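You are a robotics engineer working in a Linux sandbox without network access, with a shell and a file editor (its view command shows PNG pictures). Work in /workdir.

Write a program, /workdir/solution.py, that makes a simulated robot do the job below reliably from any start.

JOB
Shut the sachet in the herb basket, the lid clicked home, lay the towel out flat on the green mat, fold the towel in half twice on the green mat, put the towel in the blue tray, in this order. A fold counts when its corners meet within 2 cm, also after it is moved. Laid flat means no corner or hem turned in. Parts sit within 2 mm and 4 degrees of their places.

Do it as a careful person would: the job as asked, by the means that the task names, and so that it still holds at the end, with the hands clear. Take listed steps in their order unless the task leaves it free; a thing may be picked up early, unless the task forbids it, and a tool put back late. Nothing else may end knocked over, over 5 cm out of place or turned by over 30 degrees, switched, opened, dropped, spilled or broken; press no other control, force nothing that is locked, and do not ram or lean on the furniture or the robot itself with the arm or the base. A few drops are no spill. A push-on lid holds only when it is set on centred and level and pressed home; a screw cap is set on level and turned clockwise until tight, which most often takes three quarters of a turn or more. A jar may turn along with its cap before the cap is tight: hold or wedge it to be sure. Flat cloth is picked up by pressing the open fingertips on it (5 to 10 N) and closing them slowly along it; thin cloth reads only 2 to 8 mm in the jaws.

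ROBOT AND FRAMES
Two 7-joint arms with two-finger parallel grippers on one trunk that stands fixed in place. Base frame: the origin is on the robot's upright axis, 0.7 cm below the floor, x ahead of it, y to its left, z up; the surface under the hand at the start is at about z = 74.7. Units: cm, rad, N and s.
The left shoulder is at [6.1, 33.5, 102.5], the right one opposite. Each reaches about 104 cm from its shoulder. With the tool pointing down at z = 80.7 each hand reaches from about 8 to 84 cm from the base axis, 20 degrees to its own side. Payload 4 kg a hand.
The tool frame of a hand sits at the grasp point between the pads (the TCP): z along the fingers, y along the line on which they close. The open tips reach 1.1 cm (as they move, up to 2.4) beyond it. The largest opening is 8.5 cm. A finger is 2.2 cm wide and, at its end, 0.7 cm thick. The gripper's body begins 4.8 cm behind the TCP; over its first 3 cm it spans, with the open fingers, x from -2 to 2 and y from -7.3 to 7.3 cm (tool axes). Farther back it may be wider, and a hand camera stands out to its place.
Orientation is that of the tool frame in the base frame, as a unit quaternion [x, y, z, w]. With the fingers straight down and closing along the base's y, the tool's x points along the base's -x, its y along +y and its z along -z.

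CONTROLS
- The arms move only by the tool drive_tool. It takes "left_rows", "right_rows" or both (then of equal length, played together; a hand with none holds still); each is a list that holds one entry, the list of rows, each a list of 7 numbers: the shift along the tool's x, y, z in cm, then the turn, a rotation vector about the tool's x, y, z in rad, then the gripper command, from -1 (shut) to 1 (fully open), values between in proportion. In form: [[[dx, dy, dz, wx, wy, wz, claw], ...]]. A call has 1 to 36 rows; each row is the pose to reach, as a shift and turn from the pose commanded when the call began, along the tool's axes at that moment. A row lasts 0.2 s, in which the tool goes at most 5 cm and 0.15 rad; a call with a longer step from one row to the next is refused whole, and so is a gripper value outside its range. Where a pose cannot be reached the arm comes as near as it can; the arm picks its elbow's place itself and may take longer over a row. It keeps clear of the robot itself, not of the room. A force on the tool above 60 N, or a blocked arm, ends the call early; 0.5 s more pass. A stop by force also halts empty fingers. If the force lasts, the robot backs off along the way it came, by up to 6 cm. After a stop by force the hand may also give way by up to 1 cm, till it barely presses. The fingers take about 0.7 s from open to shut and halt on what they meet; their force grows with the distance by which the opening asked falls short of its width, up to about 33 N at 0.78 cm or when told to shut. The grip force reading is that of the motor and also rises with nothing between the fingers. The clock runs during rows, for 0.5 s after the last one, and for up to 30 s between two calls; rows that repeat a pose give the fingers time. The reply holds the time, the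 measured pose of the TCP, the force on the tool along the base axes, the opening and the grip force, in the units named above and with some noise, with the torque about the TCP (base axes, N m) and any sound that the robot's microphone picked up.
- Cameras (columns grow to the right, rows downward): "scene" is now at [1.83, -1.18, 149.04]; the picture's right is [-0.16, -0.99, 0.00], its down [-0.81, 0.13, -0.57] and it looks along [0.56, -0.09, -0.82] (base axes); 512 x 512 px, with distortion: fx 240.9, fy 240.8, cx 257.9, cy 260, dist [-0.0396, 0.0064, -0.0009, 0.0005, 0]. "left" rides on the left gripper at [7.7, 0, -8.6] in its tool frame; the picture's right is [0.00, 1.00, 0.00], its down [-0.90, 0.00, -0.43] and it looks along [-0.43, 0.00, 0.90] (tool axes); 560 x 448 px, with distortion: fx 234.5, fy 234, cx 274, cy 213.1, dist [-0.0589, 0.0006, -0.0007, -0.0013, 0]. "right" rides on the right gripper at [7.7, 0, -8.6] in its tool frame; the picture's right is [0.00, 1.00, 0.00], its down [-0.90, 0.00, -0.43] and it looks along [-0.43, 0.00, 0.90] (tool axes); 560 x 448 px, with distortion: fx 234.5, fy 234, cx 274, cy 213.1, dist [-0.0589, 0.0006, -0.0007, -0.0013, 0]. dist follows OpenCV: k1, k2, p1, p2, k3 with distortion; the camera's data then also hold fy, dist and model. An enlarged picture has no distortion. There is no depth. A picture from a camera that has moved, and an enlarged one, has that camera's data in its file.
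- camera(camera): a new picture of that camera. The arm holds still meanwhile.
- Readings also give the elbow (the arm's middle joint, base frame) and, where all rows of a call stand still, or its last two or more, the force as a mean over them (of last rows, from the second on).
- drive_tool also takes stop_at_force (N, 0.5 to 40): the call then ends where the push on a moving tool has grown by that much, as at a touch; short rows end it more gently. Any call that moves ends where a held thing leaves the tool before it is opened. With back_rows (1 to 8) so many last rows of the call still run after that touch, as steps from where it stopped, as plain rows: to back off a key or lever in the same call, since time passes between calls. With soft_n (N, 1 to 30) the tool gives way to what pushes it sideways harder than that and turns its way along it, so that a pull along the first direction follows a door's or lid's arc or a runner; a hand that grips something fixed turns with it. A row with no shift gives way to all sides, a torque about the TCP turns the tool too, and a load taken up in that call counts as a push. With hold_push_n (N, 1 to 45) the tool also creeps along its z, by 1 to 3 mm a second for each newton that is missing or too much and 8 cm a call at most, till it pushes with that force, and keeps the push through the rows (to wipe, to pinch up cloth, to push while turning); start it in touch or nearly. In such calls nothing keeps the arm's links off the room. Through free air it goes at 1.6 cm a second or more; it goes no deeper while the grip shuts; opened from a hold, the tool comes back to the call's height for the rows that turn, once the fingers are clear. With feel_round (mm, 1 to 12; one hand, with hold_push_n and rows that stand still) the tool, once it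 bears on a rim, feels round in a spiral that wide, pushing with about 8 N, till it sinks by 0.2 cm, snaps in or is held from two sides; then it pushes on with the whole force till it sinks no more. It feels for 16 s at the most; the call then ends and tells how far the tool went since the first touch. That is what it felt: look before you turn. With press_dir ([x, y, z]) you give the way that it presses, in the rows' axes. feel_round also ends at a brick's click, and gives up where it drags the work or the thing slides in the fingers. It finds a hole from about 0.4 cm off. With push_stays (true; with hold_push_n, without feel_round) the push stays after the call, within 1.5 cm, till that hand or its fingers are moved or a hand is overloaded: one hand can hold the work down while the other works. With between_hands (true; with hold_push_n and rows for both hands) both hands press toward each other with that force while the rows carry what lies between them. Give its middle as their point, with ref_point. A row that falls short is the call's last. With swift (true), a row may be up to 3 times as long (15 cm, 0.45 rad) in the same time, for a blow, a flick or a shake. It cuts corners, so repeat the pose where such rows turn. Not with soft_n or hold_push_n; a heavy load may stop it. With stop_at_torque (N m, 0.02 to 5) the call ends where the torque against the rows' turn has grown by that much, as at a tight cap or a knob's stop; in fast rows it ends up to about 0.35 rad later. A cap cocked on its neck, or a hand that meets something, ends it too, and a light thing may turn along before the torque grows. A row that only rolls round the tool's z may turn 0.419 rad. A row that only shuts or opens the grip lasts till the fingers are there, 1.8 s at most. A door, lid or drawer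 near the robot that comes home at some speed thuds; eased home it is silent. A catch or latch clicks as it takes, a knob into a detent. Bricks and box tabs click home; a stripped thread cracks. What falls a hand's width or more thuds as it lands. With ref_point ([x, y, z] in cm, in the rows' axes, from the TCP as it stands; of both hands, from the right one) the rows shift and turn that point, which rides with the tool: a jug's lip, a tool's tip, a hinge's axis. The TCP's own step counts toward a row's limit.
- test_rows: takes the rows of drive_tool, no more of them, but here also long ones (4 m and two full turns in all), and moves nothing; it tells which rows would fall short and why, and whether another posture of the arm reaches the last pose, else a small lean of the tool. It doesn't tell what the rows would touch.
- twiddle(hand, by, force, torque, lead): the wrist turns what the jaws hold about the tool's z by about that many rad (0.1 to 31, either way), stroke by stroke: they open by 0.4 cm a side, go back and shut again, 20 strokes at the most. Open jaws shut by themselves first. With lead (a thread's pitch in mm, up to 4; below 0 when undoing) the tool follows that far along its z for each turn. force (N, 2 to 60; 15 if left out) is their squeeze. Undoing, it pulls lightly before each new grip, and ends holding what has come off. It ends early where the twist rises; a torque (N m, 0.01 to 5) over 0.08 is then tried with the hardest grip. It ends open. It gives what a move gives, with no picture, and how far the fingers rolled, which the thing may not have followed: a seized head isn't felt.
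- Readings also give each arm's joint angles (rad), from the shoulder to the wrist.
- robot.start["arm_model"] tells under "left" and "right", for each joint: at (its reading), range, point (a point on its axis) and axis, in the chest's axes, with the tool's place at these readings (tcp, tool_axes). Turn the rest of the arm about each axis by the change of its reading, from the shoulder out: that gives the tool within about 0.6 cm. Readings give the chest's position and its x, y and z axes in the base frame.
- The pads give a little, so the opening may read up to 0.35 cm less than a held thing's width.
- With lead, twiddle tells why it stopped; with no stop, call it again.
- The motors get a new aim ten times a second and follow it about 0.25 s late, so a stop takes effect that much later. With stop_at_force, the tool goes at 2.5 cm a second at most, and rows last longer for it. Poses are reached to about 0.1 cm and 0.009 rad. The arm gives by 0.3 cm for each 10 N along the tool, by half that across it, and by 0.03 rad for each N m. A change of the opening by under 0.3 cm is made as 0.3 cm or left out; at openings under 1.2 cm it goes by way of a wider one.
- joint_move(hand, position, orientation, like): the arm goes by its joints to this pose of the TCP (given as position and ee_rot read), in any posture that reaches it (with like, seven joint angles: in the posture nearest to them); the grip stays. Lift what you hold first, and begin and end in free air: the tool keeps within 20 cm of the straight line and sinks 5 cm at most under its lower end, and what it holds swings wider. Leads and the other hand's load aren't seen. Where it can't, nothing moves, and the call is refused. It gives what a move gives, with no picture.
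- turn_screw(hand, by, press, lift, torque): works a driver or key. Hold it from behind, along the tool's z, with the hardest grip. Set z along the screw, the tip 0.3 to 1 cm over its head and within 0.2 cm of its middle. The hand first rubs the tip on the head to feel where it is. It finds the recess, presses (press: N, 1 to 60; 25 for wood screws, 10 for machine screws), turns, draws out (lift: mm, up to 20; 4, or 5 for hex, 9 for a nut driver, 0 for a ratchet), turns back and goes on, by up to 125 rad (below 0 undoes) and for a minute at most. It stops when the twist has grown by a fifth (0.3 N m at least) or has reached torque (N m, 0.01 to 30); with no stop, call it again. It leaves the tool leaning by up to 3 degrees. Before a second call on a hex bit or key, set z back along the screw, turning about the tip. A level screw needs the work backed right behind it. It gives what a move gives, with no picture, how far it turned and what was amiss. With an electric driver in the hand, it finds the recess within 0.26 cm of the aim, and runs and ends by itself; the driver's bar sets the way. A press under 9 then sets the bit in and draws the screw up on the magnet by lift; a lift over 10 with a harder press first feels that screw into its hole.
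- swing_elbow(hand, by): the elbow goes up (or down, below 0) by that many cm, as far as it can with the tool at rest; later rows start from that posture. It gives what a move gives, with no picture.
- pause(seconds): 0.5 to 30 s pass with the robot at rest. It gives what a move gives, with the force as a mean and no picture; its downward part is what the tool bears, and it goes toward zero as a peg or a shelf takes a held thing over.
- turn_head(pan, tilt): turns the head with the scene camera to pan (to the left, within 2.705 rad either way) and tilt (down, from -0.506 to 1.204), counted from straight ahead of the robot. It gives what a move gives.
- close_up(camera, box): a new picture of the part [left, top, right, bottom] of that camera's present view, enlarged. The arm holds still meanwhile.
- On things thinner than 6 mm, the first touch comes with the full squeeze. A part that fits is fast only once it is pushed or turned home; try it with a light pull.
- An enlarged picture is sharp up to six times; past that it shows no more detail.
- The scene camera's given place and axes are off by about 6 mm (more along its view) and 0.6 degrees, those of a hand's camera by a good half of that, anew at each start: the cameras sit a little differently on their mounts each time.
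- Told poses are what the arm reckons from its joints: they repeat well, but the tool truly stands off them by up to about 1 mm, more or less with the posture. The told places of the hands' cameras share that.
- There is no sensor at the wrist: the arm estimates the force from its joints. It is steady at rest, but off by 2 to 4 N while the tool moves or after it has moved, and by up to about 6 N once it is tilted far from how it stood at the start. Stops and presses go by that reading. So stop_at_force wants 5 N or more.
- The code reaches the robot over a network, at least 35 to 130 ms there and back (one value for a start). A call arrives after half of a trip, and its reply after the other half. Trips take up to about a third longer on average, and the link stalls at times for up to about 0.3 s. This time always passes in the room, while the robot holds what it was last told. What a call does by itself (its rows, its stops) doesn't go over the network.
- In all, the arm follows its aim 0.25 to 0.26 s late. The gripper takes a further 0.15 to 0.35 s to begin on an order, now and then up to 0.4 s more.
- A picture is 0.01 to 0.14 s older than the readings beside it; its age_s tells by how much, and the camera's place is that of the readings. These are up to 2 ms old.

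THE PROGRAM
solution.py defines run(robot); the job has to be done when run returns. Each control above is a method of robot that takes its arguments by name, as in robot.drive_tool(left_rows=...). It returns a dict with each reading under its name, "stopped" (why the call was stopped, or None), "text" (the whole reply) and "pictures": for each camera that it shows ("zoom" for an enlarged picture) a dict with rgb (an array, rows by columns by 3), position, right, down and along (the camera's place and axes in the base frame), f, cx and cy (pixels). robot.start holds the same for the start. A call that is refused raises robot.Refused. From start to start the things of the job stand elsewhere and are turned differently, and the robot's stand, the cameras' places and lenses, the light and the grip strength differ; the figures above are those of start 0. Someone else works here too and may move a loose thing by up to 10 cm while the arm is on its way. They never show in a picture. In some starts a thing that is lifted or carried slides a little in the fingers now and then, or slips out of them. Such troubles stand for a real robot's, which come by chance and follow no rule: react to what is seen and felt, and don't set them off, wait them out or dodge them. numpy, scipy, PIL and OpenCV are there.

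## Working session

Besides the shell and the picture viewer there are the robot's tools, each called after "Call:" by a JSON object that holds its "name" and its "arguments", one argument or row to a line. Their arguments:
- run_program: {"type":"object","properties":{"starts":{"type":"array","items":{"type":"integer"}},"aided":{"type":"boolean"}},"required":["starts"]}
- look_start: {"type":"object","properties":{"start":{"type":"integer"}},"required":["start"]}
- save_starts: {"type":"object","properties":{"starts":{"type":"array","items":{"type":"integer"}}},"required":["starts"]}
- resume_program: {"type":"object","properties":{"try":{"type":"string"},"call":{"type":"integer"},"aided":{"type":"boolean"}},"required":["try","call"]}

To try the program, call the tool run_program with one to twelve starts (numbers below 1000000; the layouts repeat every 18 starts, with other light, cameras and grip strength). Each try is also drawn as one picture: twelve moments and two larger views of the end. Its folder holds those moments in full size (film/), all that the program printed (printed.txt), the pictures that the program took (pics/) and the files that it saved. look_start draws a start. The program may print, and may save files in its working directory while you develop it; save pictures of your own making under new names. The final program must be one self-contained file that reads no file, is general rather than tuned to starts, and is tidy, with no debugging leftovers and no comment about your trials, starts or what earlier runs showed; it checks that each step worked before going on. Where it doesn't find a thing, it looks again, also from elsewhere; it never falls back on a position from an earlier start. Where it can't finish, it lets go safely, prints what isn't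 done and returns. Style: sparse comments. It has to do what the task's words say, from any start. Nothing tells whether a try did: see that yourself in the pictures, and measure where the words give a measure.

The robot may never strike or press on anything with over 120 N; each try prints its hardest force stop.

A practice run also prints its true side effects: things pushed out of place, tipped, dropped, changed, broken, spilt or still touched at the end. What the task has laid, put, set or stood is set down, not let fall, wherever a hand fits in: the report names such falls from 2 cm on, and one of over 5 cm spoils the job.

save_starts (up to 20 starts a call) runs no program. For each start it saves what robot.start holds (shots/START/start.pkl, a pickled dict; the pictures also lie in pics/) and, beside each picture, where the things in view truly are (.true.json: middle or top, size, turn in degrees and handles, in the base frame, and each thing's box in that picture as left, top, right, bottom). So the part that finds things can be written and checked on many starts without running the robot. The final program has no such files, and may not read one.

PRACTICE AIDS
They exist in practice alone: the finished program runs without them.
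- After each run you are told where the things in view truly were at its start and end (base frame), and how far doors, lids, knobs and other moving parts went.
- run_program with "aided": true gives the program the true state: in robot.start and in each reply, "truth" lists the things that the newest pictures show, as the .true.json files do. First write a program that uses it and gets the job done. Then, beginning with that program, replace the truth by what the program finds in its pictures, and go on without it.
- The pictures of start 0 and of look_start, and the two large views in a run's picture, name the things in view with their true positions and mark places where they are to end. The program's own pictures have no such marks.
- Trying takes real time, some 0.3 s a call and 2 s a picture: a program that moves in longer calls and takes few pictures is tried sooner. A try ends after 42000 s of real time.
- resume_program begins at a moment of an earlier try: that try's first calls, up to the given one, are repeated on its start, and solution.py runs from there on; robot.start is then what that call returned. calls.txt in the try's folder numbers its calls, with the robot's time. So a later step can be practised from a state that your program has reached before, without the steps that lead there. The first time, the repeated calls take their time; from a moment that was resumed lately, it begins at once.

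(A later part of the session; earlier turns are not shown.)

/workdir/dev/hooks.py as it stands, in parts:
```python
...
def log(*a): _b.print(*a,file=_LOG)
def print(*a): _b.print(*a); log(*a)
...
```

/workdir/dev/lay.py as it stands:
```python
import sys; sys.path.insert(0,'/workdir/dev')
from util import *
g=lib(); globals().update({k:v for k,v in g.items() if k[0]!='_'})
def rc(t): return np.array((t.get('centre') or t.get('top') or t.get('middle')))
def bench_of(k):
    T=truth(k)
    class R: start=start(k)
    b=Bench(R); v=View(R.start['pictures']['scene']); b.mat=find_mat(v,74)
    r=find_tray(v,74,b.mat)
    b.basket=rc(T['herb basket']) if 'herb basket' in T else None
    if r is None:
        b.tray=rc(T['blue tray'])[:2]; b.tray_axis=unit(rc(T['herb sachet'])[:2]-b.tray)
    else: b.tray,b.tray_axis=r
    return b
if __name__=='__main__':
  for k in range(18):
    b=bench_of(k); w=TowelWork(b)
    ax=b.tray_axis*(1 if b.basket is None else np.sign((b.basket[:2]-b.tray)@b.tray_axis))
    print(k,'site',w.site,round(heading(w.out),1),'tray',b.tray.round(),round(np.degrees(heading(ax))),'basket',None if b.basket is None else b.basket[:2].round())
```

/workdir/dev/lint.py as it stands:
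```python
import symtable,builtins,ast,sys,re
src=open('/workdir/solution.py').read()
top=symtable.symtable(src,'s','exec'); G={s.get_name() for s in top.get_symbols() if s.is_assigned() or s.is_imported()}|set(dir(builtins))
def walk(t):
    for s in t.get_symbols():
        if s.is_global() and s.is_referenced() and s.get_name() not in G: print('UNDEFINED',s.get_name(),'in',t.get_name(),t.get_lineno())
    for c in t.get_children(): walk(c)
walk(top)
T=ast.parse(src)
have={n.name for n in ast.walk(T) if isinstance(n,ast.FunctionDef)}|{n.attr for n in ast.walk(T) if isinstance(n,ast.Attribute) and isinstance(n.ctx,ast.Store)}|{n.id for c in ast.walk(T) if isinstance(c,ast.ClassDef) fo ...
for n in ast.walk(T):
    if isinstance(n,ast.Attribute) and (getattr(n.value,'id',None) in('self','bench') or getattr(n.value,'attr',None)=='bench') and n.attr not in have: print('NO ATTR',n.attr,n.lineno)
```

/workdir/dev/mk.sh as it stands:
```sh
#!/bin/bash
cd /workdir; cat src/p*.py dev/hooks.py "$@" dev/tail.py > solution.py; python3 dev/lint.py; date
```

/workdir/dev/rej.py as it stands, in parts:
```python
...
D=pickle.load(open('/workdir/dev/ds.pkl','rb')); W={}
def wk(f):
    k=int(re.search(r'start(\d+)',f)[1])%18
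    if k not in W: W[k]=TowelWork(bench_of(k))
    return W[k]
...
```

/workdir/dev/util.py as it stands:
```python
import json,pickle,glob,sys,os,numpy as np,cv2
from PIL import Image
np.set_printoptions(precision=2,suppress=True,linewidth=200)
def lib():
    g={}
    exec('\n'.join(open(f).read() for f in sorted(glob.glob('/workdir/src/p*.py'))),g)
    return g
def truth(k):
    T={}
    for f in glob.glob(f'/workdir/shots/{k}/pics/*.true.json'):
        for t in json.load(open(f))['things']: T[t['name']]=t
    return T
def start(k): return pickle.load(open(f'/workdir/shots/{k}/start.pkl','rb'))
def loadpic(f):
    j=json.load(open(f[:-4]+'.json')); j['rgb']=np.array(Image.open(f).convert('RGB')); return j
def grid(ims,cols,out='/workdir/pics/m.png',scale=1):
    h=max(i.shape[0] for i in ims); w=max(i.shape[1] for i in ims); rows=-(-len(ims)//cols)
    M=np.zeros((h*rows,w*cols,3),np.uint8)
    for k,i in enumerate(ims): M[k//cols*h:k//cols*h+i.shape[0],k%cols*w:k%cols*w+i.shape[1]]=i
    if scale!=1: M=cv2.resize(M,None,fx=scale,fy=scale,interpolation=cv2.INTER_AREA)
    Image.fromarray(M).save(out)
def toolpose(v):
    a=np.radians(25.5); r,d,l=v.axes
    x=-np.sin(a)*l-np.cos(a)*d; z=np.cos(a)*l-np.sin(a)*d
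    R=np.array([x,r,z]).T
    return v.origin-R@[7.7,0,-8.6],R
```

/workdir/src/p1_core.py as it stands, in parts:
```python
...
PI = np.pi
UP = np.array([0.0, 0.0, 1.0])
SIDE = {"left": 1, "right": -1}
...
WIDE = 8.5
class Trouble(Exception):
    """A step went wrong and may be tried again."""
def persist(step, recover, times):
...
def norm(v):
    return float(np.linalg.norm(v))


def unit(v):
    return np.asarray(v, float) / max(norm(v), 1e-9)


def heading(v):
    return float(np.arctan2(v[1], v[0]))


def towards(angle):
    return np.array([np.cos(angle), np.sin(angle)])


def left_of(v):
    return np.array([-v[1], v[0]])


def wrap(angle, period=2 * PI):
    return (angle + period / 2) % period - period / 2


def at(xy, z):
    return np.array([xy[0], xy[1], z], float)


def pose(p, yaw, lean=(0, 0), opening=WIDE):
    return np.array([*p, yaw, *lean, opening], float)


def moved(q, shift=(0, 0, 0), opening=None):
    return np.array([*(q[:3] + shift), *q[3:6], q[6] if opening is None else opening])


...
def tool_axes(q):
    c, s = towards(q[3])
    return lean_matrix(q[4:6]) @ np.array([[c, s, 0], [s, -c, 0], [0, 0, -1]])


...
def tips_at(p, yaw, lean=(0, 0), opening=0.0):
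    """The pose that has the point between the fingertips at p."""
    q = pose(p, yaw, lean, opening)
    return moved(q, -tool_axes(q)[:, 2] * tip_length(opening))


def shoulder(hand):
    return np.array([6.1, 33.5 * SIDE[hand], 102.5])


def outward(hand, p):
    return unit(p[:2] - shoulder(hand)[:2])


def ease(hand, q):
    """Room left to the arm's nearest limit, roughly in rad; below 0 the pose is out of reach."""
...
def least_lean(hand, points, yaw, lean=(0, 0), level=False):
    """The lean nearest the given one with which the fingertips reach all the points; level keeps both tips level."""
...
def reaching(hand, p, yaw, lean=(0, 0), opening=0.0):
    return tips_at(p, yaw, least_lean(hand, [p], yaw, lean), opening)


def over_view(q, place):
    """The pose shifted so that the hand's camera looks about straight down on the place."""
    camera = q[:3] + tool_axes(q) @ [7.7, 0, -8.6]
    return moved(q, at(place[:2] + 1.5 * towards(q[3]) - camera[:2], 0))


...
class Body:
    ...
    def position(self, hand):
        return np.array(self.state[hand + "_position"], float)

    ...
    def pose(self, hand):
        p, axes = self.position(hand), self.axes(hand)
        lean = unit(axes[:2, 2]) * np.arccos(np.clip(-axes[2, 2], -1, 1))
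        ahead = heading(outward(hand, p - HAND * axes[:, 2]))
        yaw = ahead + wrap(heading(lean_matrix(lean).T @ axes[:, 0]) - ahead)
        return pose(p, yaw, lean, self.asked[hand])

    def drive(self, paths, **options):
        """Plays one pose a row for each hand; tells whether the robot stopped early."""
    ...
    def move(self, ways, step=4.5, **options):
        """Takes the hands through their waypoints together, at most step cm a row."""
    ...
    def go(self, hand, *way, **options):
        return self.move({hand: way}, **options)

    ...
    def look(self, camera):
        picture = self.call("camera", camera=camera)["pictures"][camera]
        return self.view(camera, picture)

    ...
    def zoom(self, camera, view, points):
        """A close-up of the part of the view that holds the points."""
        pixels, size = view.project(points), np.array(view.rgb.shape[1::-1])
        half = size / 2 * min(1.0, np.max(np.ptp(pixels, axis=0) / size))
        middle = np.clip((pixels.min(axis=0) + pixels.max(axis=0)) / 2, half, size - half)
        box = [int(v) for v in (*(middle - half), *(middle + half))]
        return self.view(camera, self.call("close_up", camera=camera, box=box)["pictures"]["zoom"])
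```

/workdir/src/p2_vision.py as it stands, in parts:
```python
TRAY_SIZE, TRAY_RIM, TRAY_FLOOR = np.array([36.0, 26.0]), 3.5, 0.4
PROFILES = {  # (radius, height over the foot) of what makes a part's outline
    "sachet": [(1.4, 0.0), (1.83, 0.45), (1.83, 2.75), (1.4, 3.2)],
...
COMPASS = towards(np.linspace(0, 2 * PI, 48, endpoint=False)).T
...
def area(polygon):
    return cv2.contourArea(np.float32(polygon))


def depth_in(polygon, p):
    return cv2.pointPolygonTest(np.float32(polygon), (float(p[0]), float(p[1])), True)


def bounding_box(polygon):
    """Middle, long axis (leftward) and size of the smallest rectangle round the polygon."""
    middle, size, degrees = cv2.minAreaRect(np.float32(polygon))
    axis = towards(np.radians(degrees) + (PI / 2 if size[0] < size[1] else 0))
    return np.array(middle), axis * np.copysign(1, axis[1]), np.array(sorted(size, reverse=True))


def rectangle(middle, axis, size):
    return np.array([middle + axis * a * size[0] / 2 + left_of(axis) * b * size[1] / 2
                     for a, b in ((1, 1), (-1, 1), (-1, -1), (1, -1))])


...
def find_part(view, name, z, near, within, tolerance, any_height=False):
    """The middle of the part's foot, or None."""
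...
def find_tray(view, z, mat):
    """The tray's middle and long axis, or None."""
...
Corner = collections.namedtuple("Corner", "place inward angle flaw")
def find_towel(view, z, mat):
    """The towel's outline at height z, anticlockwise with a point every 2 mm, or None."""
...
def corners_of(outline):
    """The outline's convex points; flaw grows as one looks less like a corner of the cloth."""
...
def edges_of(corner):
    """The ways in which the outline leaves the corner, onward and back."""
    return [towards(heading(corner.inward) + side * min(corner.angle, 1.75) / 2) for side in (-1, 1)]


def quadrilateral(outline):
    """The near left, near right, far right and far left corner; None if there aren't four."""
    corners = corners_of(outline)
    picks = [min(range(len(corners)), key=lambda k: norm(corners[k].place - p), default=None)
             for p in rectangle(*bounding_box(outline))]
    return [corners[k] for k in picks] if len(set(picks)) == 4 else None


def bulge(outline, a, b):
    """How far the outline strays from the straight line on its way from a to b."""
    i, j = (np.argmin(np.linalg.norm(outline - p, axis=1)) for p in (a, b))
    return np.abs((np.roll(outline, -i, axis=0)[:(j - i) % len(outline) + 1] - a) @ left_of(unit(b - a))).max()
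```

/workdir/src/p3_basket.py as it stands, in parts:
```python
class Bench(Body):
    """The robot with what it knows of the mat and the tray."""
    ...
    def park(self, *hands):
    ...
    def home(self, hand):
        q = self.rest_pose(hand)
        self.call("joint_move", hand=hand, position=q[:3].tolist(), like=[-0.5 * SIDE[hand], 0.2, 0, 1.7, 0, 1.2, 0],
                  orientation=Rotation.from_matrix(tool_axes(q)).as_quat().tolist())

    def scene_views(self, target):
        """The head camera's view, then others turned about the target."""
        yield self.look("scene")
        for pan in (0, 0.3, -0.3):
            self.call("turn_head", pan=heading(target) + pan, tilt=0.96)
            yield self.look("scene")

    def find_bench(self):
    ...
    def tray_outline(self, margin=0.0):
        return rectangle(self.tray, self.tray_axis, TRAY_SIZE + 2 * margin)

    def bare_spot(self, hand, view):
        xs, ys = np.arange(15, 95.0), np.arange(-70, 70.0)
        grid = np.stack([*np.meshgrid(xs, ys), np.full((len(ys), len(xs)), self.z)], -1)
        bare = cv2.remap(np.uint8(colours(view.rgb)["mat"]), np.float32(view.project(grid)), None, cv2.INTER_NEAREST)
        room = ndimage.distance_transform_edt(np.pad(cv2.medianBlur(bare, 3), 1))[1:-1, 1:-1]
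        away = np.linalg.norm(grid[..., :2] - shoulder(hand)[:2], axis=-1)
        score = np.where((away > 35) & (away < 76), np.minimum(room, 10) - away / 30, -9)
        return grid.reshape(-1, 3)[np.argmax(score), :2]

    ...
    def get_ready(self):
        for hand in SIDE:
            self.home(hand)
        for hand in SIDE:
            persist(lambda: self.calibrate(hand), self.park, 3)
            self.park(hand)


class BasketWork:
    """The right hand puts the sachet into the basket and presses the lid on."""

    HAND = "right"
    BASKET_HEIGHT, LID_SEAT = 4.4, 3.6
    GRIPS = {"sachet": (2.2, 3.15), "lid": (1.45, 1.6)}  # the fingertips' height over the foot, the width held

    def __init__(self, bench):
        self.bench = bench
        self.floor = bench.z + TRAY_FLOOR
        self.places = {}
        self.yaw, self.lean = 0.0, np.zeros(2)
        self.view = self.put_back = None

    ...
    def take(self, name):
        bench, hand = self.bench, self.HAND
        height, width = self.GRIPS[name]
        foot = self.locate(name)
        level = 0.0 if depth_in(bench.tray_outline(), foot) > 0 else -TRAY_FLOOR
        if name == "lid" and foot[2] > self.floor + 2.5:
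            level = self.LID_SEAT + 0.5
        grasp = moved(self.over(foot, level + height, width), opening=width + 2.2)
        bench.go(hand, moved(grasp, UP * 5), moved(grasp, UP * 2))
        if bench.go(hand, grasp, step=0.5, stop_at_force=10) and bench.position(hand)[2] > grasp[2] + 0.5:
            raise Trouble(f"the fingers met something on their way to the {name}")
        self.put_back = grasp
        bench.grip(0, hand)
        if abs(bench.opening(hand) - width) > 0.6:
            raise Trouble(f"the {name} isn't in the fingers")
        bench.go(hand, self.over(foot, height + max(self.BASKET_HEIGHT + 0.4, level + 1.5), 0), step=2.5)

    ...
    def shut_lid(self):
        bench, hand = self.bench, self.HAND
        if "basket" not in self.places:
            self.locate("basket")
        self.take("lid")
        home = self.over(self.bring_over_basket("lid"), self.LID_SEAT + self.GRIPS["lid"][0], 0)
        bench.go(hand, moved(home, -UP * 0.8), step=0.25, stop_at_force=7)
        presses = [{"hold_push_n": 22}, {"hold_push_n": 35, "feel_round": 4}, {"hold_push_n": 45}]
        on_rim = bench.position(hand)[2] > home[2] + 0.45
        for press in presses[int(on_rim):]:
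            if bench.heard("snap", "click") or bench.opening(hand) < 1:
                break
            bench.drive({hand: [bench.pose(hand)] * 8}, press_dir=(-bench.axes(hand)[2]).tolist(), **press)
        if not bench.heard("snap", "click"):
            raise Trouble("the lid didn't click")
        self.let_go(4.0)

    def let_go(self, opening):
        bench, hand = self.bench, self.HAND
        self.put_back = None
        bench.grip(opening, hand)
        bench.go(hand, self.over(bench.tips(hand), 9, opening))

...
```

```bash
cd /workdir && cp -r src dev/src_ctx3 && cat > src/p4_towel.py <<'P'


Grip = collections.namedtuple("Grip", "corner edge yaw inset layers", defaults=(1.9, 1))


class TowelWork:
    """Spreads the towel, folds it twice and lays it in the tray."""

    SIZE = np.array([39.7, 29.6])
    HALF, QUARTER = np.array([40.3, 15.6]), np.array([21.3, 16.2])
    LAYER = 0.45
    BITES = {1: (3.0, 0.45), 2: (4.2, 0.8), 4: (5.8, 1.45)}  # by layers: how far in and how high a finger pins them

    def __init__(self, bench):
        self.bench = bench
        self.site, self.out = self.choose_site()
        self.along = left_of(self.out)
        self.tried = []
        self.moves = []

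    def choose_site(self):
        """Middle and outward axis of a place for the flat towel: on the mat, off the tray, within reach."""
        mat, tray = self.bench.mat, self.bench.tray_outline()

        def merit(x, y, turn):
            middle = np.array([x, y])
            far_left, near_left, near_right, far_right = box = rectangle(middle, towards(turn), self.SIZE[::-1])
            room = min(*(min(depth_in(mat, p), -depth_in(tray, p) - 2) for p in box),
                       *(-depth_in(box, p) - 2 for p in tray))
            spans = [norm(p - shoulder(hand)[:2]) for hand, points in
                     (("left", (far_left, near_left, near_right)), ("right", (far_right, middle))) for p in points]
            margins = np.array([(room - 5) / 2, (71 - max(spans)) / 3, (min(spans) - 30) / 3])
            return -np.exp(-margins).sum() - turn ** 2

        x, y, turn = max(itertools.product(range(42, 66), range(-10, 40, 2), np.arange(-0.4, 0.41, 0.1)),
                         key=lambda option: merit(*option))
        return np.array([x, y], float), towards(turn)

    def spot(self, out, along, height):
        return at(self.site + self.out * out + self.along * along, self.bench.z + height)

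    def survey(self, height=LAYER):
        bench = self.bench
        bench.park()
        z = bench.z + height
        for view in bench.scene_views(self.site):
            outline = find_towel(view, z, bench.mat)
            if outline is not None:
                around = [at(p + 5 * d, z) for p in outline[::10] for d in COMPASS[::12]]
                outline = find_towel(bench.zoom("scene", view, around), z, bench.mat)
            if outline is not None:
                return outline
        raise Trouble("the towel isn't to be seen")

    def corner_near(self, hand, place):
        """The corner as the hand's camera sees it."""
        outline = find_towel(self.bench.look(hand), self.bench.z + self.LAYER, self.bench.mat)
        corners = [] if outline is None else [c for c in corners_of(outline) if norm(c.place - place) < 6]
        if not corners:
            raise Trouble("the towel isn't where it was")
        return min(corners, key=lambda c: c.flaw + norm(c.place - place) / 2)

    def pin_of(self, grip):
        """Where the inner finger pins the cloth, and the way in from the edge."""
        inward = left_of(grip.edge) * np.copysign(1, grip.corner.inward @ left_of(grip.edge))
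        inset = max(grip.inset, 2.4 / np.tan(np.clip(grip.corner.angle, 0.7, 1.5)))
        return grip.corner.place + inset * grip.edge + self.BITES[grip.layers][0] * inward, inward

    def sweep(self, hand, grip):
        """Poses in which one fingertip rests on the cloth while the other sweeps its edge in along the ground."""
        (pin, inward), (depth, height) = self.pin_of(grip), self.BITES[grip.layers]
        pin = at(pin, self.bench.z + height + TRAY_FLOOR * (depth_in(self.bench.tray_outline(), pin) > 0))
        sideways = least_lean(hand, [pin, pin + UP * 6], grip.yaw, inward * 0.2, level=True) - inward * 0.2
        poses = []
        for opening in np.arange(depth + 1.2, height + 0.75, -0.4):
            lean = sideways + inward * np.arcsin(height / (opening + 0.7))
            q = tips_at(pin + UP * 1.1 * np.sin(norm(sideways)), grip.yaw, lean, opening)
            closing = tool_axes(q)[:, 1]
            poses.append(moved(q, -closing * np.copysign(opening / 2, closing[:2] @ inward)))
        return poses

    def best_grip(self, hand, corner, edge, turn=0.0):
        """The grip at a corner that leaves room for a later turn, and its ease."""
        def room(grip):
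            poses = self.sweep(hand, grip)
            after = 2.2 - abs(grip.yaw + turn - heading(outward(hand, self.spot(0, 18 * SIDE[hand], 0))))
            reach = min(ease(hand, moved(poses[0], UP * 4)), ease(hand, poses[-1]), 0.55 - norm(poses[0][4:6]))
            return min(reach, after, 0.05) - 0.01 * (towards(grip.yaw) @ edge)

        grip = max((Grip(corner, edge, heading(edge) + k * PI) for k in (-1, 0, 1)), key=room)
        return grip, room(grip)

    def inspect(self, grips):
        """The grips with their corners as seen from straight above."""
        for _ in range(3):
            ways = {}
            for hand, (corner, _, yaw, *_) in grips.items():
                q = reaching(hand, at(corner.place - 6 * towards(yaw), self.bench.z + 9), yaw, opening=5)
                ways[hand] = [over_view(q, corner.place)]
            self.bench.move(ways)
            seen = {hand: grip._replace(corner=self.corner_near(hand, grip.corner.place)) for hand, grip in grips.items()}
            if all(norm(seen[hand].corner.place - grips[hand].corner.place) < 2.5 for hand in grips):
                return seen
            grips = seen
        raise Trouble("the towel's corner isn't clear")

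    def take(self, grips):
        bench = self.bench
        sweeps = {hand: self.sweep(hand, grip) for hand, grip in grips.items()}
        bench.move({hand: [moved(poses[0], UP * h) for h in (6, 2.5)] for hand, poses in sweeps.items()})
        for hand, poses in sweeps.items():
            bench.go(hand, moved(poses[0], -UP * 0.4), step=0.4, stop_at_force=6)
            level = bench.position(hand)[2] - poses[0][2] - 0.1
            sweeps[hand] = [moved(q, UP * level) for q in poses]
        bench.drive(sweeps)
        bench.grip(0, *grips)
        self.check_hold(grips)

    def check_hold(self, grips):
        if any(self.bench.opening(hand) < 0.3 * grip.layers - 0.1 for hand, grip in grips.items()):
            raise Trouble("the towel isn't in the fingers")

    def carry(self, grips, ways, turn=0.0, lean=(0, 0)):
        self.bench.move({hand: [reaching(hand, p, grips[hand].yaw + turn, lean) for p in way]
                         for hand, way in ways.items()}, step=3)
        self.check_hold(grips)

    def release(self, hands, away):
        bench = self.bench
        bench.grip(5, *hands)
        bench.move({hand: [moved(bench.pose(hand), at(away, 2.5))] for hand in hands}, step=1.5)

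    def staleness(self, corner):
        return 1.5 * sum(norm(corner.place - place) < 3 for place in self.tried)

    def drag_out(self, outline):
        """Hangs the towel from one corner and draws it out over the mat, which leaves another corner at its tail."""
        middle = outline.mean(axis=0)
        options = []
        for corner, hand in itertools.product(corners_of(outline), SIDE):
            offset = middle - corner.place
            prominence = offset @ self.along if self.moves == ["drag"] else min(norm(offset), 15)
            cost = corner.flaw - prominence / 8 + self.staleness(corner) + 2 * (hand == "right")
            turns = wrap(heading(-self.along) - heading(corner.inward)) + 2 * PI * np.arange(-1, 2)
            for edge, turn in itertools.product(edges_of(corner), turns):
                grip, room = self.best_grip(hand, corner, edge, turn)
                options.append((cost + abs(turn) / 20 - 20 * min(room, 0) - room, hand, grip, turn))
        if not options:
            raise Trouble("the towel shows no corner")
        _, hand, grip, turn = min(options, key=lambda option: option[0])
        self.tried.append(grip.corner.place)
        grips = self.inspect({hand: grip})
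        self.take(grips)
        self.moves = []
        self.carry(grips, {hand: [at((grip.corner.place + middle) / 2, self.bench.z + 25)]})
        first, last = (-19, min(28, 18 + depth_in(self.bench.mat, self.spot(3, 20, 0)))) if hand == "left" else (-12, 6)
        profile = ((0, 52), (0.2, 43), (0.55, 22), (1, 1.2))
        self.carry(grips, {hand: [self.spot(3, first + (last - first) * u, h) for u, h in profile]}, turn)
        self.release(grips, self.along * 2)
        self.moves, self.tried = ["drag"], []

    def pairs(self, outline):
        """Pairs of corners that span a long edge or a diagonal, with their cost."""
        corners = [c for c in corners_of(outline) if c.angle < 2.2 and c.flaw < 2.5]
        edge_tries = 5 if area(outline) > 0.75 * self.SIZE.prod() else 2
        for a, b in itertools.permutations(corners, 2):
            gap, way = norm(b.place - a.place), unit(b.place - a.place)
            if (outline.mean(axis=0) - a.place) @ left_of(way) < -2:
                continue
            cost = a.flaw + b.flaw + self.staleness(a) + self.staleness(b)
            depths = np.array([depth_in(outline, p) for p in np.linspace(a.place, b.place, 40)])
            askew = sorted(np.arccos(np.clip([edges_of(a)[0] @ way, -edges_of(b)[1] @ way], -1, 1)))
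            if -5.5 < gap - self.SIZE[0] < 2 and depths.min() > -3.5 and askew[0] < 0.25 and askew[1] < 0.85:
                if self.moves.count("edge") < edge_tries:
                    yield cost + np.mean(abs(depths)) / 3 + abs(gap - self.SIZE[0]) / 3, a, b, "edge"
            elif -7.5 < gap - norm(self.SIZE) < 4 and self.moves == ["drag"]:
                yield cost + 4 + abs(gap - norm(self.SIZE)) / 8, a, b, "diagonal"

    def pair_grips(self, left, right, span):
        """Both hands' grips and the turn that brings them side by side; None if out of reach."""
        line = unit(left.place - right.place)
        turn = wrap(heading(self.along) - heading(line))
        grips = {}
        for hand, corner in (("left", left), ("right", right)):
            edges = [-SIDE[hand] * line] if span == "edge" else edges_of(corner)
            grips[hand], room = max((self.best_grip(hand, corner, edge, turn) for edge in edges), key=lambda g: g[1])
            if room < 0 or line[1] < -0.1:
                return None
        return grips, turn

    def lay_out(self, grips, turn, span, middle):
        """Hangs the towel between both hands and draws it out over the site."""
        self.tried += [grip.corner.place for grip in grips.values()]
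        grips = self.inspect(grips)
        self.take(grips)
        self.moves.append(span)
        left, right = (grip.corner.place for grip in grips.values())
        held = {hand: self.bench.tips(hand) for hand in SIDE}
        slack = (self.SIZE[0] if span == "edge" else norm(self.SIZE)) - norm(left - right)
        half = (norm(held["left"] - held["right"]) + np.clip(slack, -1, 3)) / 2
        self.carry(grips, {hand: [p + UP * 22] for hand, p in held.items()})
        side = np.copysign(1, (middle - left) @ left_of(right - left)) if span == "edge" else -1
        profile = ((20, 31), (13, 24), (-2, 10), (-12, 0.9))
        self.carry(grips, {hand: [self.spot(side * out, half * SIDE[hand], h) for out, h in profile] for hand in SIDE}, turn)
        self.release(grips, -side * self.out)
        self.tried = [self.spot(-side * 14.5, (half + 2) * SIDE[hand], 0)[:2] for hand in SIDE] if span == "edge" else []

    def spread(self, outline):
        for cost, a, b, span in sorted(self.pairs(outline), key=lambda pair: pair[0]):
            plan = self.pair_grips(a, b, span) or self.pair_grips(b, a, span)
            if cost < 8 and plan:
                return self.lay_out(*plan, span, outline.mean(axis=0))
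        return self.drag_out(outline)

    def flat_edges(self, outline):
        """Grips at the near and the far edge if the towel lies flat on the mat within reach, else None."""
        quad = quadrilateral(outline, self.SIZE)
        if quad is None or any(c.flaw > 1.3 or depth_in(self.bench.mat, c.place) < 1 for c in quad):
            return None
        plans = [self.pair_grips(*pair, "edge") for pair in (quad[:2], quad[:1:-1])]
        if not all(plans) or abs(plans[0][1]) > 0.35:
            return None
        near, far = (self.inspect(grips) for grips, _ in plans)
        corners = [grip.corner for grip in (near["left"], near["right"], far["right"], far["left"])]
        lengths = [norm(a.place - b.place) for a, b in zip(corners, corners[1:] + corners[:1])]
        return (near, far) if abs(lengths - np.tile(self.SIZE, 2)).max() < 1.3 else None

    def lay_flat(self):
        for _ in range(8):
            outline = self.survey()
            edges = self.flat_edges(outline)
            if edges:
                self.moves, self.tried = [], []
                return edges
            self.spread(outline)
        raise Trouble("the towel doesn't lie flat yet")

    def fold(self, grips, targets, way, top, height, tilt):
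        """Carries the held corners over in an arc and lays them on the targets."""
        bench = self.bench
        ways = {hand: [] for hand in grips}
        for (hand, grip), k in itertools.product(grips.items(), range(1, 9)):
            start, held = bench.pose(hand), bench.tips(hand)[:2]
            offset = held - grip.corner.place
            end = targets[hand] + offset - 2 * (offset @ way) * way
            u = (1 - np.cos(PI * k / 8)) / 4 + k / 16
            rise = 0.5 + (height - 0.5) * u + top * abs(np.sin(PI * k / 8)) ** 0.8
            lean = start[4:6] * max(0, 1 - k / 4) - way * tilt * max(0, k - 2) / 6
            ways[hand].append(reaching(hand, at(held + (end - held) * u, bench.z + rise), start[3], lean))
        bench.move(ways, step=3)
        self.check_hold(grips)

    def fold_lengthwise(self, near, far):
        along = unit(sum(SIDE[hand] * grip.corner.place for grips in (near, far) for hand, grip in grips.items()))
        way = left_of(along)
        self.take(far)
        # The upper layer gains length on the inside of the next fold, so it starts a little back.
        aim = -0.5 * along - 1.3 * way
        self.fold(far, {hand: grip.corner.place + aim for hand, grip in near.items()}, way, 9, 1.8, 0.35)
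        self.release(far, way)

    def folded_corners(self, size, height):
        quad = quadrilateral(self.survey(height), size)
        if quad is None:
            raise Trouble("the towel isn't folded evenly")
        return quad

    def fold_across(self):
        near_left, near_right, _, _ = self.folded_corners(self.HALF, 0.8)
        out = left_of(unit(near_right.place - near_left.place))
        grip, target = self.inspect({hand: Grip(corner, out, heading(out), 5.5, 2)
                                     for hand, corner in zip(SIDE, (near_left, near_right))}).values()
        way = unit(target.corner.place - grip.corner.place)
        self.bench.park("right")
        self.take({"left": grip})
        self.fold({"left": grip}, {"left": target.corner.place + 0.0 * way}, way, 13, 2.8, 0.5)
        self.release(["left"], 6 * way)

    def tray_plans(self, grip):
        """For each way round that the towel fits into the tray: its merit, the turn and where the fingers end."""
        bench = self.bench
        inward = self.pin_of(grip)[1]

        def room(middle, way):
            walls = min(depth_in(bench.tray_outline(-0.5), p) for p in rectangle(middle, way, self.QUARTER))
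            basket = -depth_in(rectangle(middle + way, way, self.QUARTER + [2, 0]), bench.basket) - 2.8
            return min(walls, basket, 2.5) - norm(middle - bench.tray) / 50

        spots = [bench.tray + a * bench.tray_axis + b * left_of(bench.tray_axis)
                 for a in np.arange(-9, 9.1, 0.5) for b in range(-4, 5)]
        for way in towards(heading(bench.tray_axis) + np.arange(4) * PI / 2).T:
            middle = max(spots, key=lambda p: room(p, way))
            turn = wrap(heading(-way) - heading(inward))
            end = (middle + (self.QUARTER[0] / 2 - self.BITES[4][0]) * way
                   + (grip.inset - self.QUARTER[1] / 2) * towards(heading(grip.edge) + turn))
            reach = min(ease("right", reaching("right", at(end - 14 * way, bench.z + 25), grip.yaw + turn)),
                        ease("right", tips_at(at(end + 4 * way, bench.z + 5), grip.yaw + turn, -0.5 * way)))
            yield room(middle, way) + 5 * min(reach, 0.1) - abs(turn) / 4, turn, end, way

    def put_away(self):
        bench, hand = self.bench, "right"
        near_left, near_right, _, _ = self.folded_corners(self.QUARTER, 1.5)
        bench.inspect_tray(hand)
        out = left_of(unit(near_right.place - near_left.place))
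        grips = self.inspect({hand: Grip(near_right, out, heading(out), 5.5, 4)})
        _, turn, end, way = max(self.tray_plans(grips[hand]), key=lambda plan: plan[0])
        pin, inward = self.pin_of(grips[hand])
        self.take(grips)
        self.carry(grips, {hand: [at(pin + s * inward, bench.z + h) for s, h in ((2, 9), (8, 17), (8, 25))]},
                   lean=0.4 * inward)
        profile = ((14, 25), (14, 17), (9, 13), (4, 7.5), (0, 3.2))
        self.carry(grips, {hand: [at(end - s * way, bench.z + h) for s, h in profile]}, turn, -0.5 * way)
        self.release(grips, 4 * way)

    def check_tray(self):
        outline = self.survey(2.0)
        if min(depth_in(self.bench.tray_outline(), p) for p in outline) < -2:
            raise Trouble("the towel isn't in the tray")
        if abs(bounding_box(outline)[2] - self.QUARTER).max() > 2.5:
            raise Trouble("the towel didn't stay folded")

    def recover(self):
        """Lowers a held towel onto the mat, lets go and brings the arms back to their usual posture."""
        bench = self.bench
        ways = {}
        for hand in SIDE:
            tips, yaw = bench.tips(hand), bench.pose(hand)[3]
            if bench.asked[hand] == 0 and bench.opening(hand) > 0.15 and tips[2] > bench.z + 6:
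                place = self.spot(0, -8, 0) if depth_in(bench.tray_outline(3), tips) > 0 else tips
                ways[hand] = [reaching(hand, at(place, z), yaw) for z in (tips[2], bench.z + 5)]
        if ways:
            with contextlib.suppress(Trouble):
                bench.move(ways, step=3)
        bench.grip(5, *SIDE)
        bench.withdraw()

    def attempt(self):
        self.fold_lengthwise(*persist(self.lay_flat, self.recover, 6))
        persist(self.fold_across, self.recover, 3)
        persist(self.put_away, self.recover, 3)
        self.check_tray()
P
python3 - <<'P'
import re
p='/workdir/src/p2_vision.py'; s=open(p).read()
i=s.index('def quadrilateral'); 
s=s[:i]+'''def bulge(outline, a, b):
    """How far the outline strays from the straight line on its way from a to b."""
    i, j = (np.argmin(np.linalg.norm(outline - p, axis=1)) for p in (a, b))
    return np.abs((np.roll(outline, -i, axis=0)[:(j - i) % len(outline) + 1] - a) @ left_of(unit(b - a))).max()


def quadrilateral(outline, size):
    """The near left, near right, far right and far left corner; None unless the outline is a rectangle of that size."""
    corners, box = corners_of(outline), bounding_box(outline)
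    picks = [min(range(len(corners)), key=lambda k: norm(corners[k].place - p), default=None) for p in rectangle(*box)]
    if len(set(picks)) < 4 or abs(box[2] - size).max() > 2.5:
        return None
    quad = [corners[k] for k in picks]
    return quad if all(bulge(outline, a.place, b.place) < 1.8 for a, b in zip(quad, quad[1:] + quad[:1])) else None
'''
open(p,'w').write(s)
p='/workdir/src/p3_basket.py'; s=open(p).read()
s=s.replace('''    def scene_views(self''','''    def withdraw(self):
        with contextlib.suppress(Trouble):
            self.park()
        for hand in SIDE:
            self.home(hand)

    def scene_views(self''')
s=s.replace('''    def bare_spot(self''','''    def inspect_tray(self, hand):
        """Takes a closer look at the tray and at the shut basket in it."""
        self.find_bench()
        yaw = heading(outward(hand, self.tray))
        q = reaching(hand, at(self.tray, self.z + 36), yaw, opening=WIDE)
        self.go(hand, q)
        view = self.look(hand)
        self.tray, self.tray_axis = find_tray(view, self.z, self.mat) or (self.tray, self.tray_axis)
        lid = find_part(view, "lid", self.z + TRAY_FLOOR + LID_SEAT, self.basket, 12, 0.5)
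        self.basket = self.basket if lid is None else lid

    def bare_spot(self''')
s=s.replace("    BASKET_HEIGHT, LID_SEAT = 4.4, 3.6\n","").replace("self.BASKET_HEIGHT","BASKET_HEIGHT").replace("self.LID_SEAT","LID_SEAT")
s=s.replace('''            raise Trouble("the lid didn't click")
        self.let_go(4.0)
''','''            raise Trouble("the lid didn't click")
        bench.basket = self.places["basket"]
        with contextlib.suppress(Trouble):
            self.let_go(4.0)
''')
open(p,'w').write(s)
p='/workdir/src/p2_vision.py'; s=open(p).read()
s=s.replace("PROFILES = {","BASKET_HEIGHT, LID_SEAT = 4.4, 3.6\nPROFILES = {",1); open(p,'w').write(s)
P
cat > dev/tl.py <<'P'
def tr(b):
    t=b.truth['towel']; return np.array(t['own_corners']),t['lies_open'],round(t['top_z']-b.z,1)
def around(cls,name,before=None,after=None):
    f=getattr(cls,name)
    def g(s,*a,**k):
        if before: before(s,*a,**k)
        r=f(s,*a,**k)
        if after: after(s,r,*a,**k)
        return r
    setattr(cls,name,g)
def snap(b,r=16,c=None):
    v=b.look('scene'); c=b.truth['towel']['centre'] if c is None else c
    b.zoom('scene',v,[np.add(c,d) for d in itertools.product((-r,r),(-r,r),(0,))])
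def _take(s,grips):
    C=tr(s.bench)[0][:,:2]; o=[]
    for h,(c,*_) in grips.items():
        d=np.linalg.norm(C-c.place,axis=1); o.append(f'{h[0]}:c{d.argmin()}+{d.min():.1f}')
    if not s.stage: log('>> take',*o)
def _took(s,r,grips):
    if s.stage: log('>> o',*[s.bench.opening(h) for h in grips])
    if s.stage=='T' and DETAIL: detail(s,'grip',grips)
def detail(s,tag,hands):
    b=s.bench; snap(b,9 if len(hands)==1 else 22,np.mean([b.tips(h) for h in hands],axis=0)); C=tr(b)[0][s.K]
    log('%%',s.stage,tag,*[fm(s,C[k]-C[1]) for k in (2,3,0)],'tips',*[fm(s,b.tips(h)-C[1]) for h in hands],*[b.opening(h) for h in hands])
DETAIL=True
TowelWork.stage=None
around(TowelWork,'take',_take,_took)
def _rel(s,hands,away):
    if s.stage and DETAIL: detail(s,'held',hands)
around(TowelWork,'release',_rel)
def _flat(w,o):
    w.stage=None; C,op,top=tr(w.bench)
    log('>> open',op,'top',top,'area',round(area(o)/1175,2),'true',np.linalg.norm(C-np.roll(C,1,0),axis=1))
around(TowelWork,'flat_edges',_flat)
def _cn(s,c,hand,place):
    C=tr(s.bench)[0]; k=np.linalg.norm(C[:,:2]-c.place,axis=1).argmin()
    log('corner',hand,k,'err',c.place-C[k,:2],'prior',place-C[k,:2],'h',round(C[k,2]-s.bench.z,1),'flaw',round(c.flaw,1))
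around(TowelWork,'corner_near',None,_cn)
def order(w):
    C=tr(w.bench)[0][:,:2]; m=C.mean(0)
    return [int(np.argmax((C-m)@(w.along*a+w.out*o))) for a,o in ((1,-1),(-1,-1),(-1,1),(1,1))]
def fm(w,d): return '(%.1f %.1f %.1f)'%(d[:2]@w.out,-d[:2]@w.along,d[2])
def rel(w,o,*a):
    if not w.stage: return
    C=tr(w.bench)[0][w.K]
    if w.stage=='T' and hasattr(w,'turn'): C=C@Rotation.from_rotvec([0,0,w.turn]).as_matrix()
    s=fm(w,C[3]-C[0])+fm(w,C[2]-C[1]) if w.stage=='F1' else ''.join(fm(w,C[k]-C[1]) for k in (2,3,0))+' max %.1f'%max(norm((a-b)[:2]) for a in C for b in C)
    log('>>',w.stage,s,'top',tr(w.bench)[2],bounding_box(o)[2].round(1))
around(TowelWork,'survey',None,rel)
def _f1(w,*a): w.K=order(w); w.stage='F1'; log('K',w.K)
around(TowelWork,'fold_lengthwise',_f1)
def _fc(w,r,size,h): w.stage='F2' if size[0]>30 else 'T'
around(TowelWork,'folded_corners',None,_fc)
def _carry(w,grips,ways,turn=0.0,lean=None): w.turn=turn
around(TowelWork,'carry',_carry)
def _tray(b,r,hand):
    t=b.truth['blue tray']; log('tray err',b.tray-(t.get('centre') or t.get('top'))[:2],b.basket[:2]-b.truth['herb basket']['centre'][:2])
around(Bench,'inspect_tray',None,_tray)
P
cat > dev/t1.py <<'P'
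def run(robot):
    b=Bench(robot); b.get_ready()
    log('z',round(b.z,2),b.mount_error['left'],b.mount_error['right'])
    BasketWork(b).run()
    w=TowelWork(b); log('site',w.site,round(heading(w.out),1))
    w.attempt()
P
cat dev/tail.py; dev/mk.sh dev/tl.py dev/t1.py
cat > dev/dry2.py <<'P'
import sys; sys.path.insert(0,'/workdir/dev')
from rej import *
import time, collections
class Stop(Exception): pass
def insp(s,grips): raise Stop(grips)
TowelWork.inspect=insp
cnt=collections.Counter(); bad=[]
for f,(o,C,P,op,z) in D.items():
    if min(norm(a-b) for a,b in itertools.combinations(C,2))<3: continue
    w=wk(f); w.bench.z=z; w.moves=[]; w.tried=[]
    try: w.spread(o)
    except Stop as e:
        g=e.args[0]; d=[np.linalg.norm(P-x.corner.place,axis=1) for x in g.values()]
        ok=all(x.min()<3.5 for x in d) and (len(d)==1 or sum(x.argmin() for x in d)==3)
        cnt[('heap' if op<.33 else 'mid' if op<.51 else 'half' if op<.75 else 'open',len(d),ok)]+=1
        if len(d)==2 and not ok: bad.append(f)
for k in sorted(cnt): print(k,cnt[k])
open('/workdir/pics/bad.txt','w').write(' '.join(bad))
for k in range(18):
    w=wk(f'start{k}'); b=w.bench
    if b.basket is None: b.basket=b.tray+13*b.tray_axis-7.5*left_of(b.tray_axis)
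    g=Grip(Corner(w.spot(-15,-20,0)[:2],unit(w.out+w.along),1.57,0),w.out,heading(w.out),5.5,4)
    print(k,[(round(m,1),round(t,1)) for m,t,e,y in sorted(w.tray_plans(g),key=lambda p:-p[0])[:2]], reaching('left',w.spot(-9.5,-16,3),heading(w.out),0.5*w.along)[4:6])
P
python3 dev/dry2.py | sed 's/np.float64//g'
```

```text
_run=run
def run(robot):
    try: _run(robot)
    except Exception as e:
        print('EXC',repr(e),[(f.name,f.lineno) for f in _tb.extract_tb(e.__traceback__)][-5:])
    print('real',round(_time.time()-_T0))
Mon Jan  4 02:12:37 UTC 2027
('half', 1, False) 1
('half', 1, True) 29
('half', 2, False) 12
('half', 2, np.True_) 29
('heap', 1, False) 23
('heap', 1, True) 16
('mid', 1, False) 4
('mid', 1, True) 30
('mid', 2, False) 29
('mid', 2, np.True_) 10
('open', 2, False) 1
('open', 2, np.True_) 23
0 [(2.3, 0.1), (2.3, 1.6)] [0.05 0.5 ]
1 [(2.5, 1.9), (2.3, 0.3)] [0.05 0.5 ]
2 [(2.3, 0.1), (2.0, 1.7)] [0.05 0.5 ]
3 [(2.6, -1.2), (2.3, 0.3)] [0.05 0.5 ]
4 [(2.4, 1.5), (2.3, -0.0)] [0.1  0.49]
5 [(2.9, -0.1), (1.9, -1.7)] [0.1  0.37]
6 [(2.8, -0.5), (2.1, 1.0)] [0.05 0.5 ]
7 [(2.3, -0.0), (2.1, 1.6)] [0.05 0.5 ]
8 [(2.6, -1.4), (2.3, 0.2)] [0.05 0.44]
9 [(2.4, 1.6), (2.3, 0.0)] [0.05 0.5 ]
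10 [(2.3, 0.2), (2.2, -1.4)] [-0.   0.5]
11 [(2.9, 0.2), (1.9, 1.8)] [-0.   0.5]
12 [(2.3, 0.1), (2.0, 1.7)] [0.05 0.5 ]
13 [(2.3, 0.3), (2.2, 1.8)] [0.05 0.5 ]
14 [(2.2, 0.3), (1.3, 1.9)] [0.1  0.49]
15 [(2.5, -1.0), (2.2, 0.6)] [0.03 0.47]
16 [(2.3, -0.0), (2.2, -1.6)] [0.05 0.5 ]
17 [(2.4, 1.6), (2.3, 0.0)] [0.05 0.5 ]
```

```bash
cd /workdir && cat > dev/feat.py <<'P'
import sys; sys.path.insert(0,'/workdir/dev')
from rej import *
from corn import draw
R=[]
for f,(o,C,P,op,z) in D.items():
    if min(norm(a-b) for a,b in itertools.combinations(C,2))<3 or op>.8: continue
    w=wk(f); w.moves=[]; w.tried=[]
    for cost,a,b,span in w.pairs(o):
        d=[np.linalg.norm(P-x.place,axis=1) for x in (a,b)]
        ok=all(x.min()<3.5 for x in d) and sum(x.argmin() for x in d)==3
        way=unit(b.place-a.place); dep=np.array([depth_in(o,p) for p in np.linspace(a.place,b.place,40)])
        ask=np.arccos(np.clip([edges_of(a)[0]@way,-edges_of(b)[1]@way],-1,1))
        q=[a.flaw+4*ask[0],b.flaw+4*ask[1]]; k=int(np.argmin(q))
        width=((o-a.place)@left_of(way)).max()
        R.append([ok,cost,norm(b.place-a.place),(a,b)[k].flaw,ask[k],(b,a)[k].flaw,ask[1-k],dep.min(),dep.mean(),dep.max(),width,q[k],(a,b)[k].angle,(b,a)[k].angle,(abs(dep)<1).mean()])
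R=np.array(R); np.save('/workdir/pics/R.npy',R)
for n,c in zip('cost gap flaw ask flaw2 ask2 dmin dmean dmax width q ang ang2 hug'.split(),R.T[1:]):
    print(n,np.percentile(c[R[:,0]==1],[2,10,50,90,98]),np.percentile(c[R[:,0]==0],[2,10,50,90,98]))
print(R[:,0].sum(),len(R))
P
python3 dev/feat.py
```

```text
cost [1.7  2.05 3.06 3.86 4.07] [1.71 2.34 3.27 4.1  4.65]
gap [35.03 36.63 38.27 39.5  40.73] [34.57 34.87 39.57 41.01 41.43]
flaw [0.29 0.33 0.49 1.03 1.2 ] [0.3  0.44 0.92 1.62 1.73]
ask [0.   0.01 0.06 0.18 0.21] [0.   0.01 0.12 0.24 0.29]
flaw2 [0.55 0.68 1.06 1.63 1.83] [0.37 0.48 1.08 1.79 1.86]
ask2 [0.06 0.1  0.24 0.56 0.8 ] [0.06 0.07 0.31 0.77 0.83]
dmin [-1.2  -0.74 -0.43 -0.17 -0.14] [-2.72 -1.72 -0.63 -0.22 -0.16]
dmean [0.16 0.63 2.19 3.15 3.95] [-0.91 -0.59  0.95  3.59  4.09]
dmax [0.92 1.45 5.87 7.16 8.77] [-0.01  0.13  2.76  7.49  8.54]
width [15.78 22.15 28.29 29.07 29.63] [ 9.95 11.77 17.23 28.39 28.77]
q [0.37 0.49 0.7  1.57 2.01] [0.5  0.65 1.43 2.42 2.52]
ang [1.01 1.45 1.62 1.74 1.85] [0.84 0.9  1.6  2.08 2.16]
ang2 [0.63 0.74 1.04 1.72 1.95] [1.1  1.25 1.65 2.13 2.19]
hug [0.17 0.27 0.38 0.64 0.99] [0.15 0.17 0.46 1.   1.  ]
69.0 123
```

```bash
cd /workdir && python3 - <<'P'
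p='/workdir/src/p4_towel.py'; s=open(p).read()
i=s.index('        for a, b in itertools.permutations(corners, 2):'); j=s.index('            elif -7.5 <')
s=s[:i]+'''        for a, b in itertools.permutations(corners, 2):
            gap, way = norm(b.place - a.place), unit(b.place - a.place)
            across = (outline - a.place) @ left_of(way)
            if across.max() < -across.min():
                continue
            cost = a.flaw + b.flaw + self.staleness(a) + self.staleness(b)
            askew = np.arccos(np.clip([edges_of(a)[0] @ way, -edges_of(b)[1] @ way], -1, 1))
            if (-5.5 < gap - self.SIZE[0] < 2 and across.max() > 20
                    and min(4 * askew + [a.flaw, b.flaw]) < 1.8 and askew.max() < 0.85):
                if self.moves.count("edge") < edge_tries:
                    yield cost - across.min() / 8 + abs(gap - self.SIZE[0]) / 3, a, b, "edge"
'''+s[j:]
open(p,'w').write(s)
P
python3 dev/dry2.py | sed 's/np.float64//g' | head -12;  dev/mk.sh dev/tl.py dev/t1.py
```

```text
('half', 1, False) 1
('half', 1, True) 37
('half', 2, False) 5
('half', 2, np.True_) 28
('heap', 1, False) 23
('heap', 1, True) 16
('mid', 1, False) 12
('mid', 1, True) 52
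('mid', 2, False) 4
('mid', 2, np.True_) 5
('open', 2, False) 1
('open', 2, np.True_) 23
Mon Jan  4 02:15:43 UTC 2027
```

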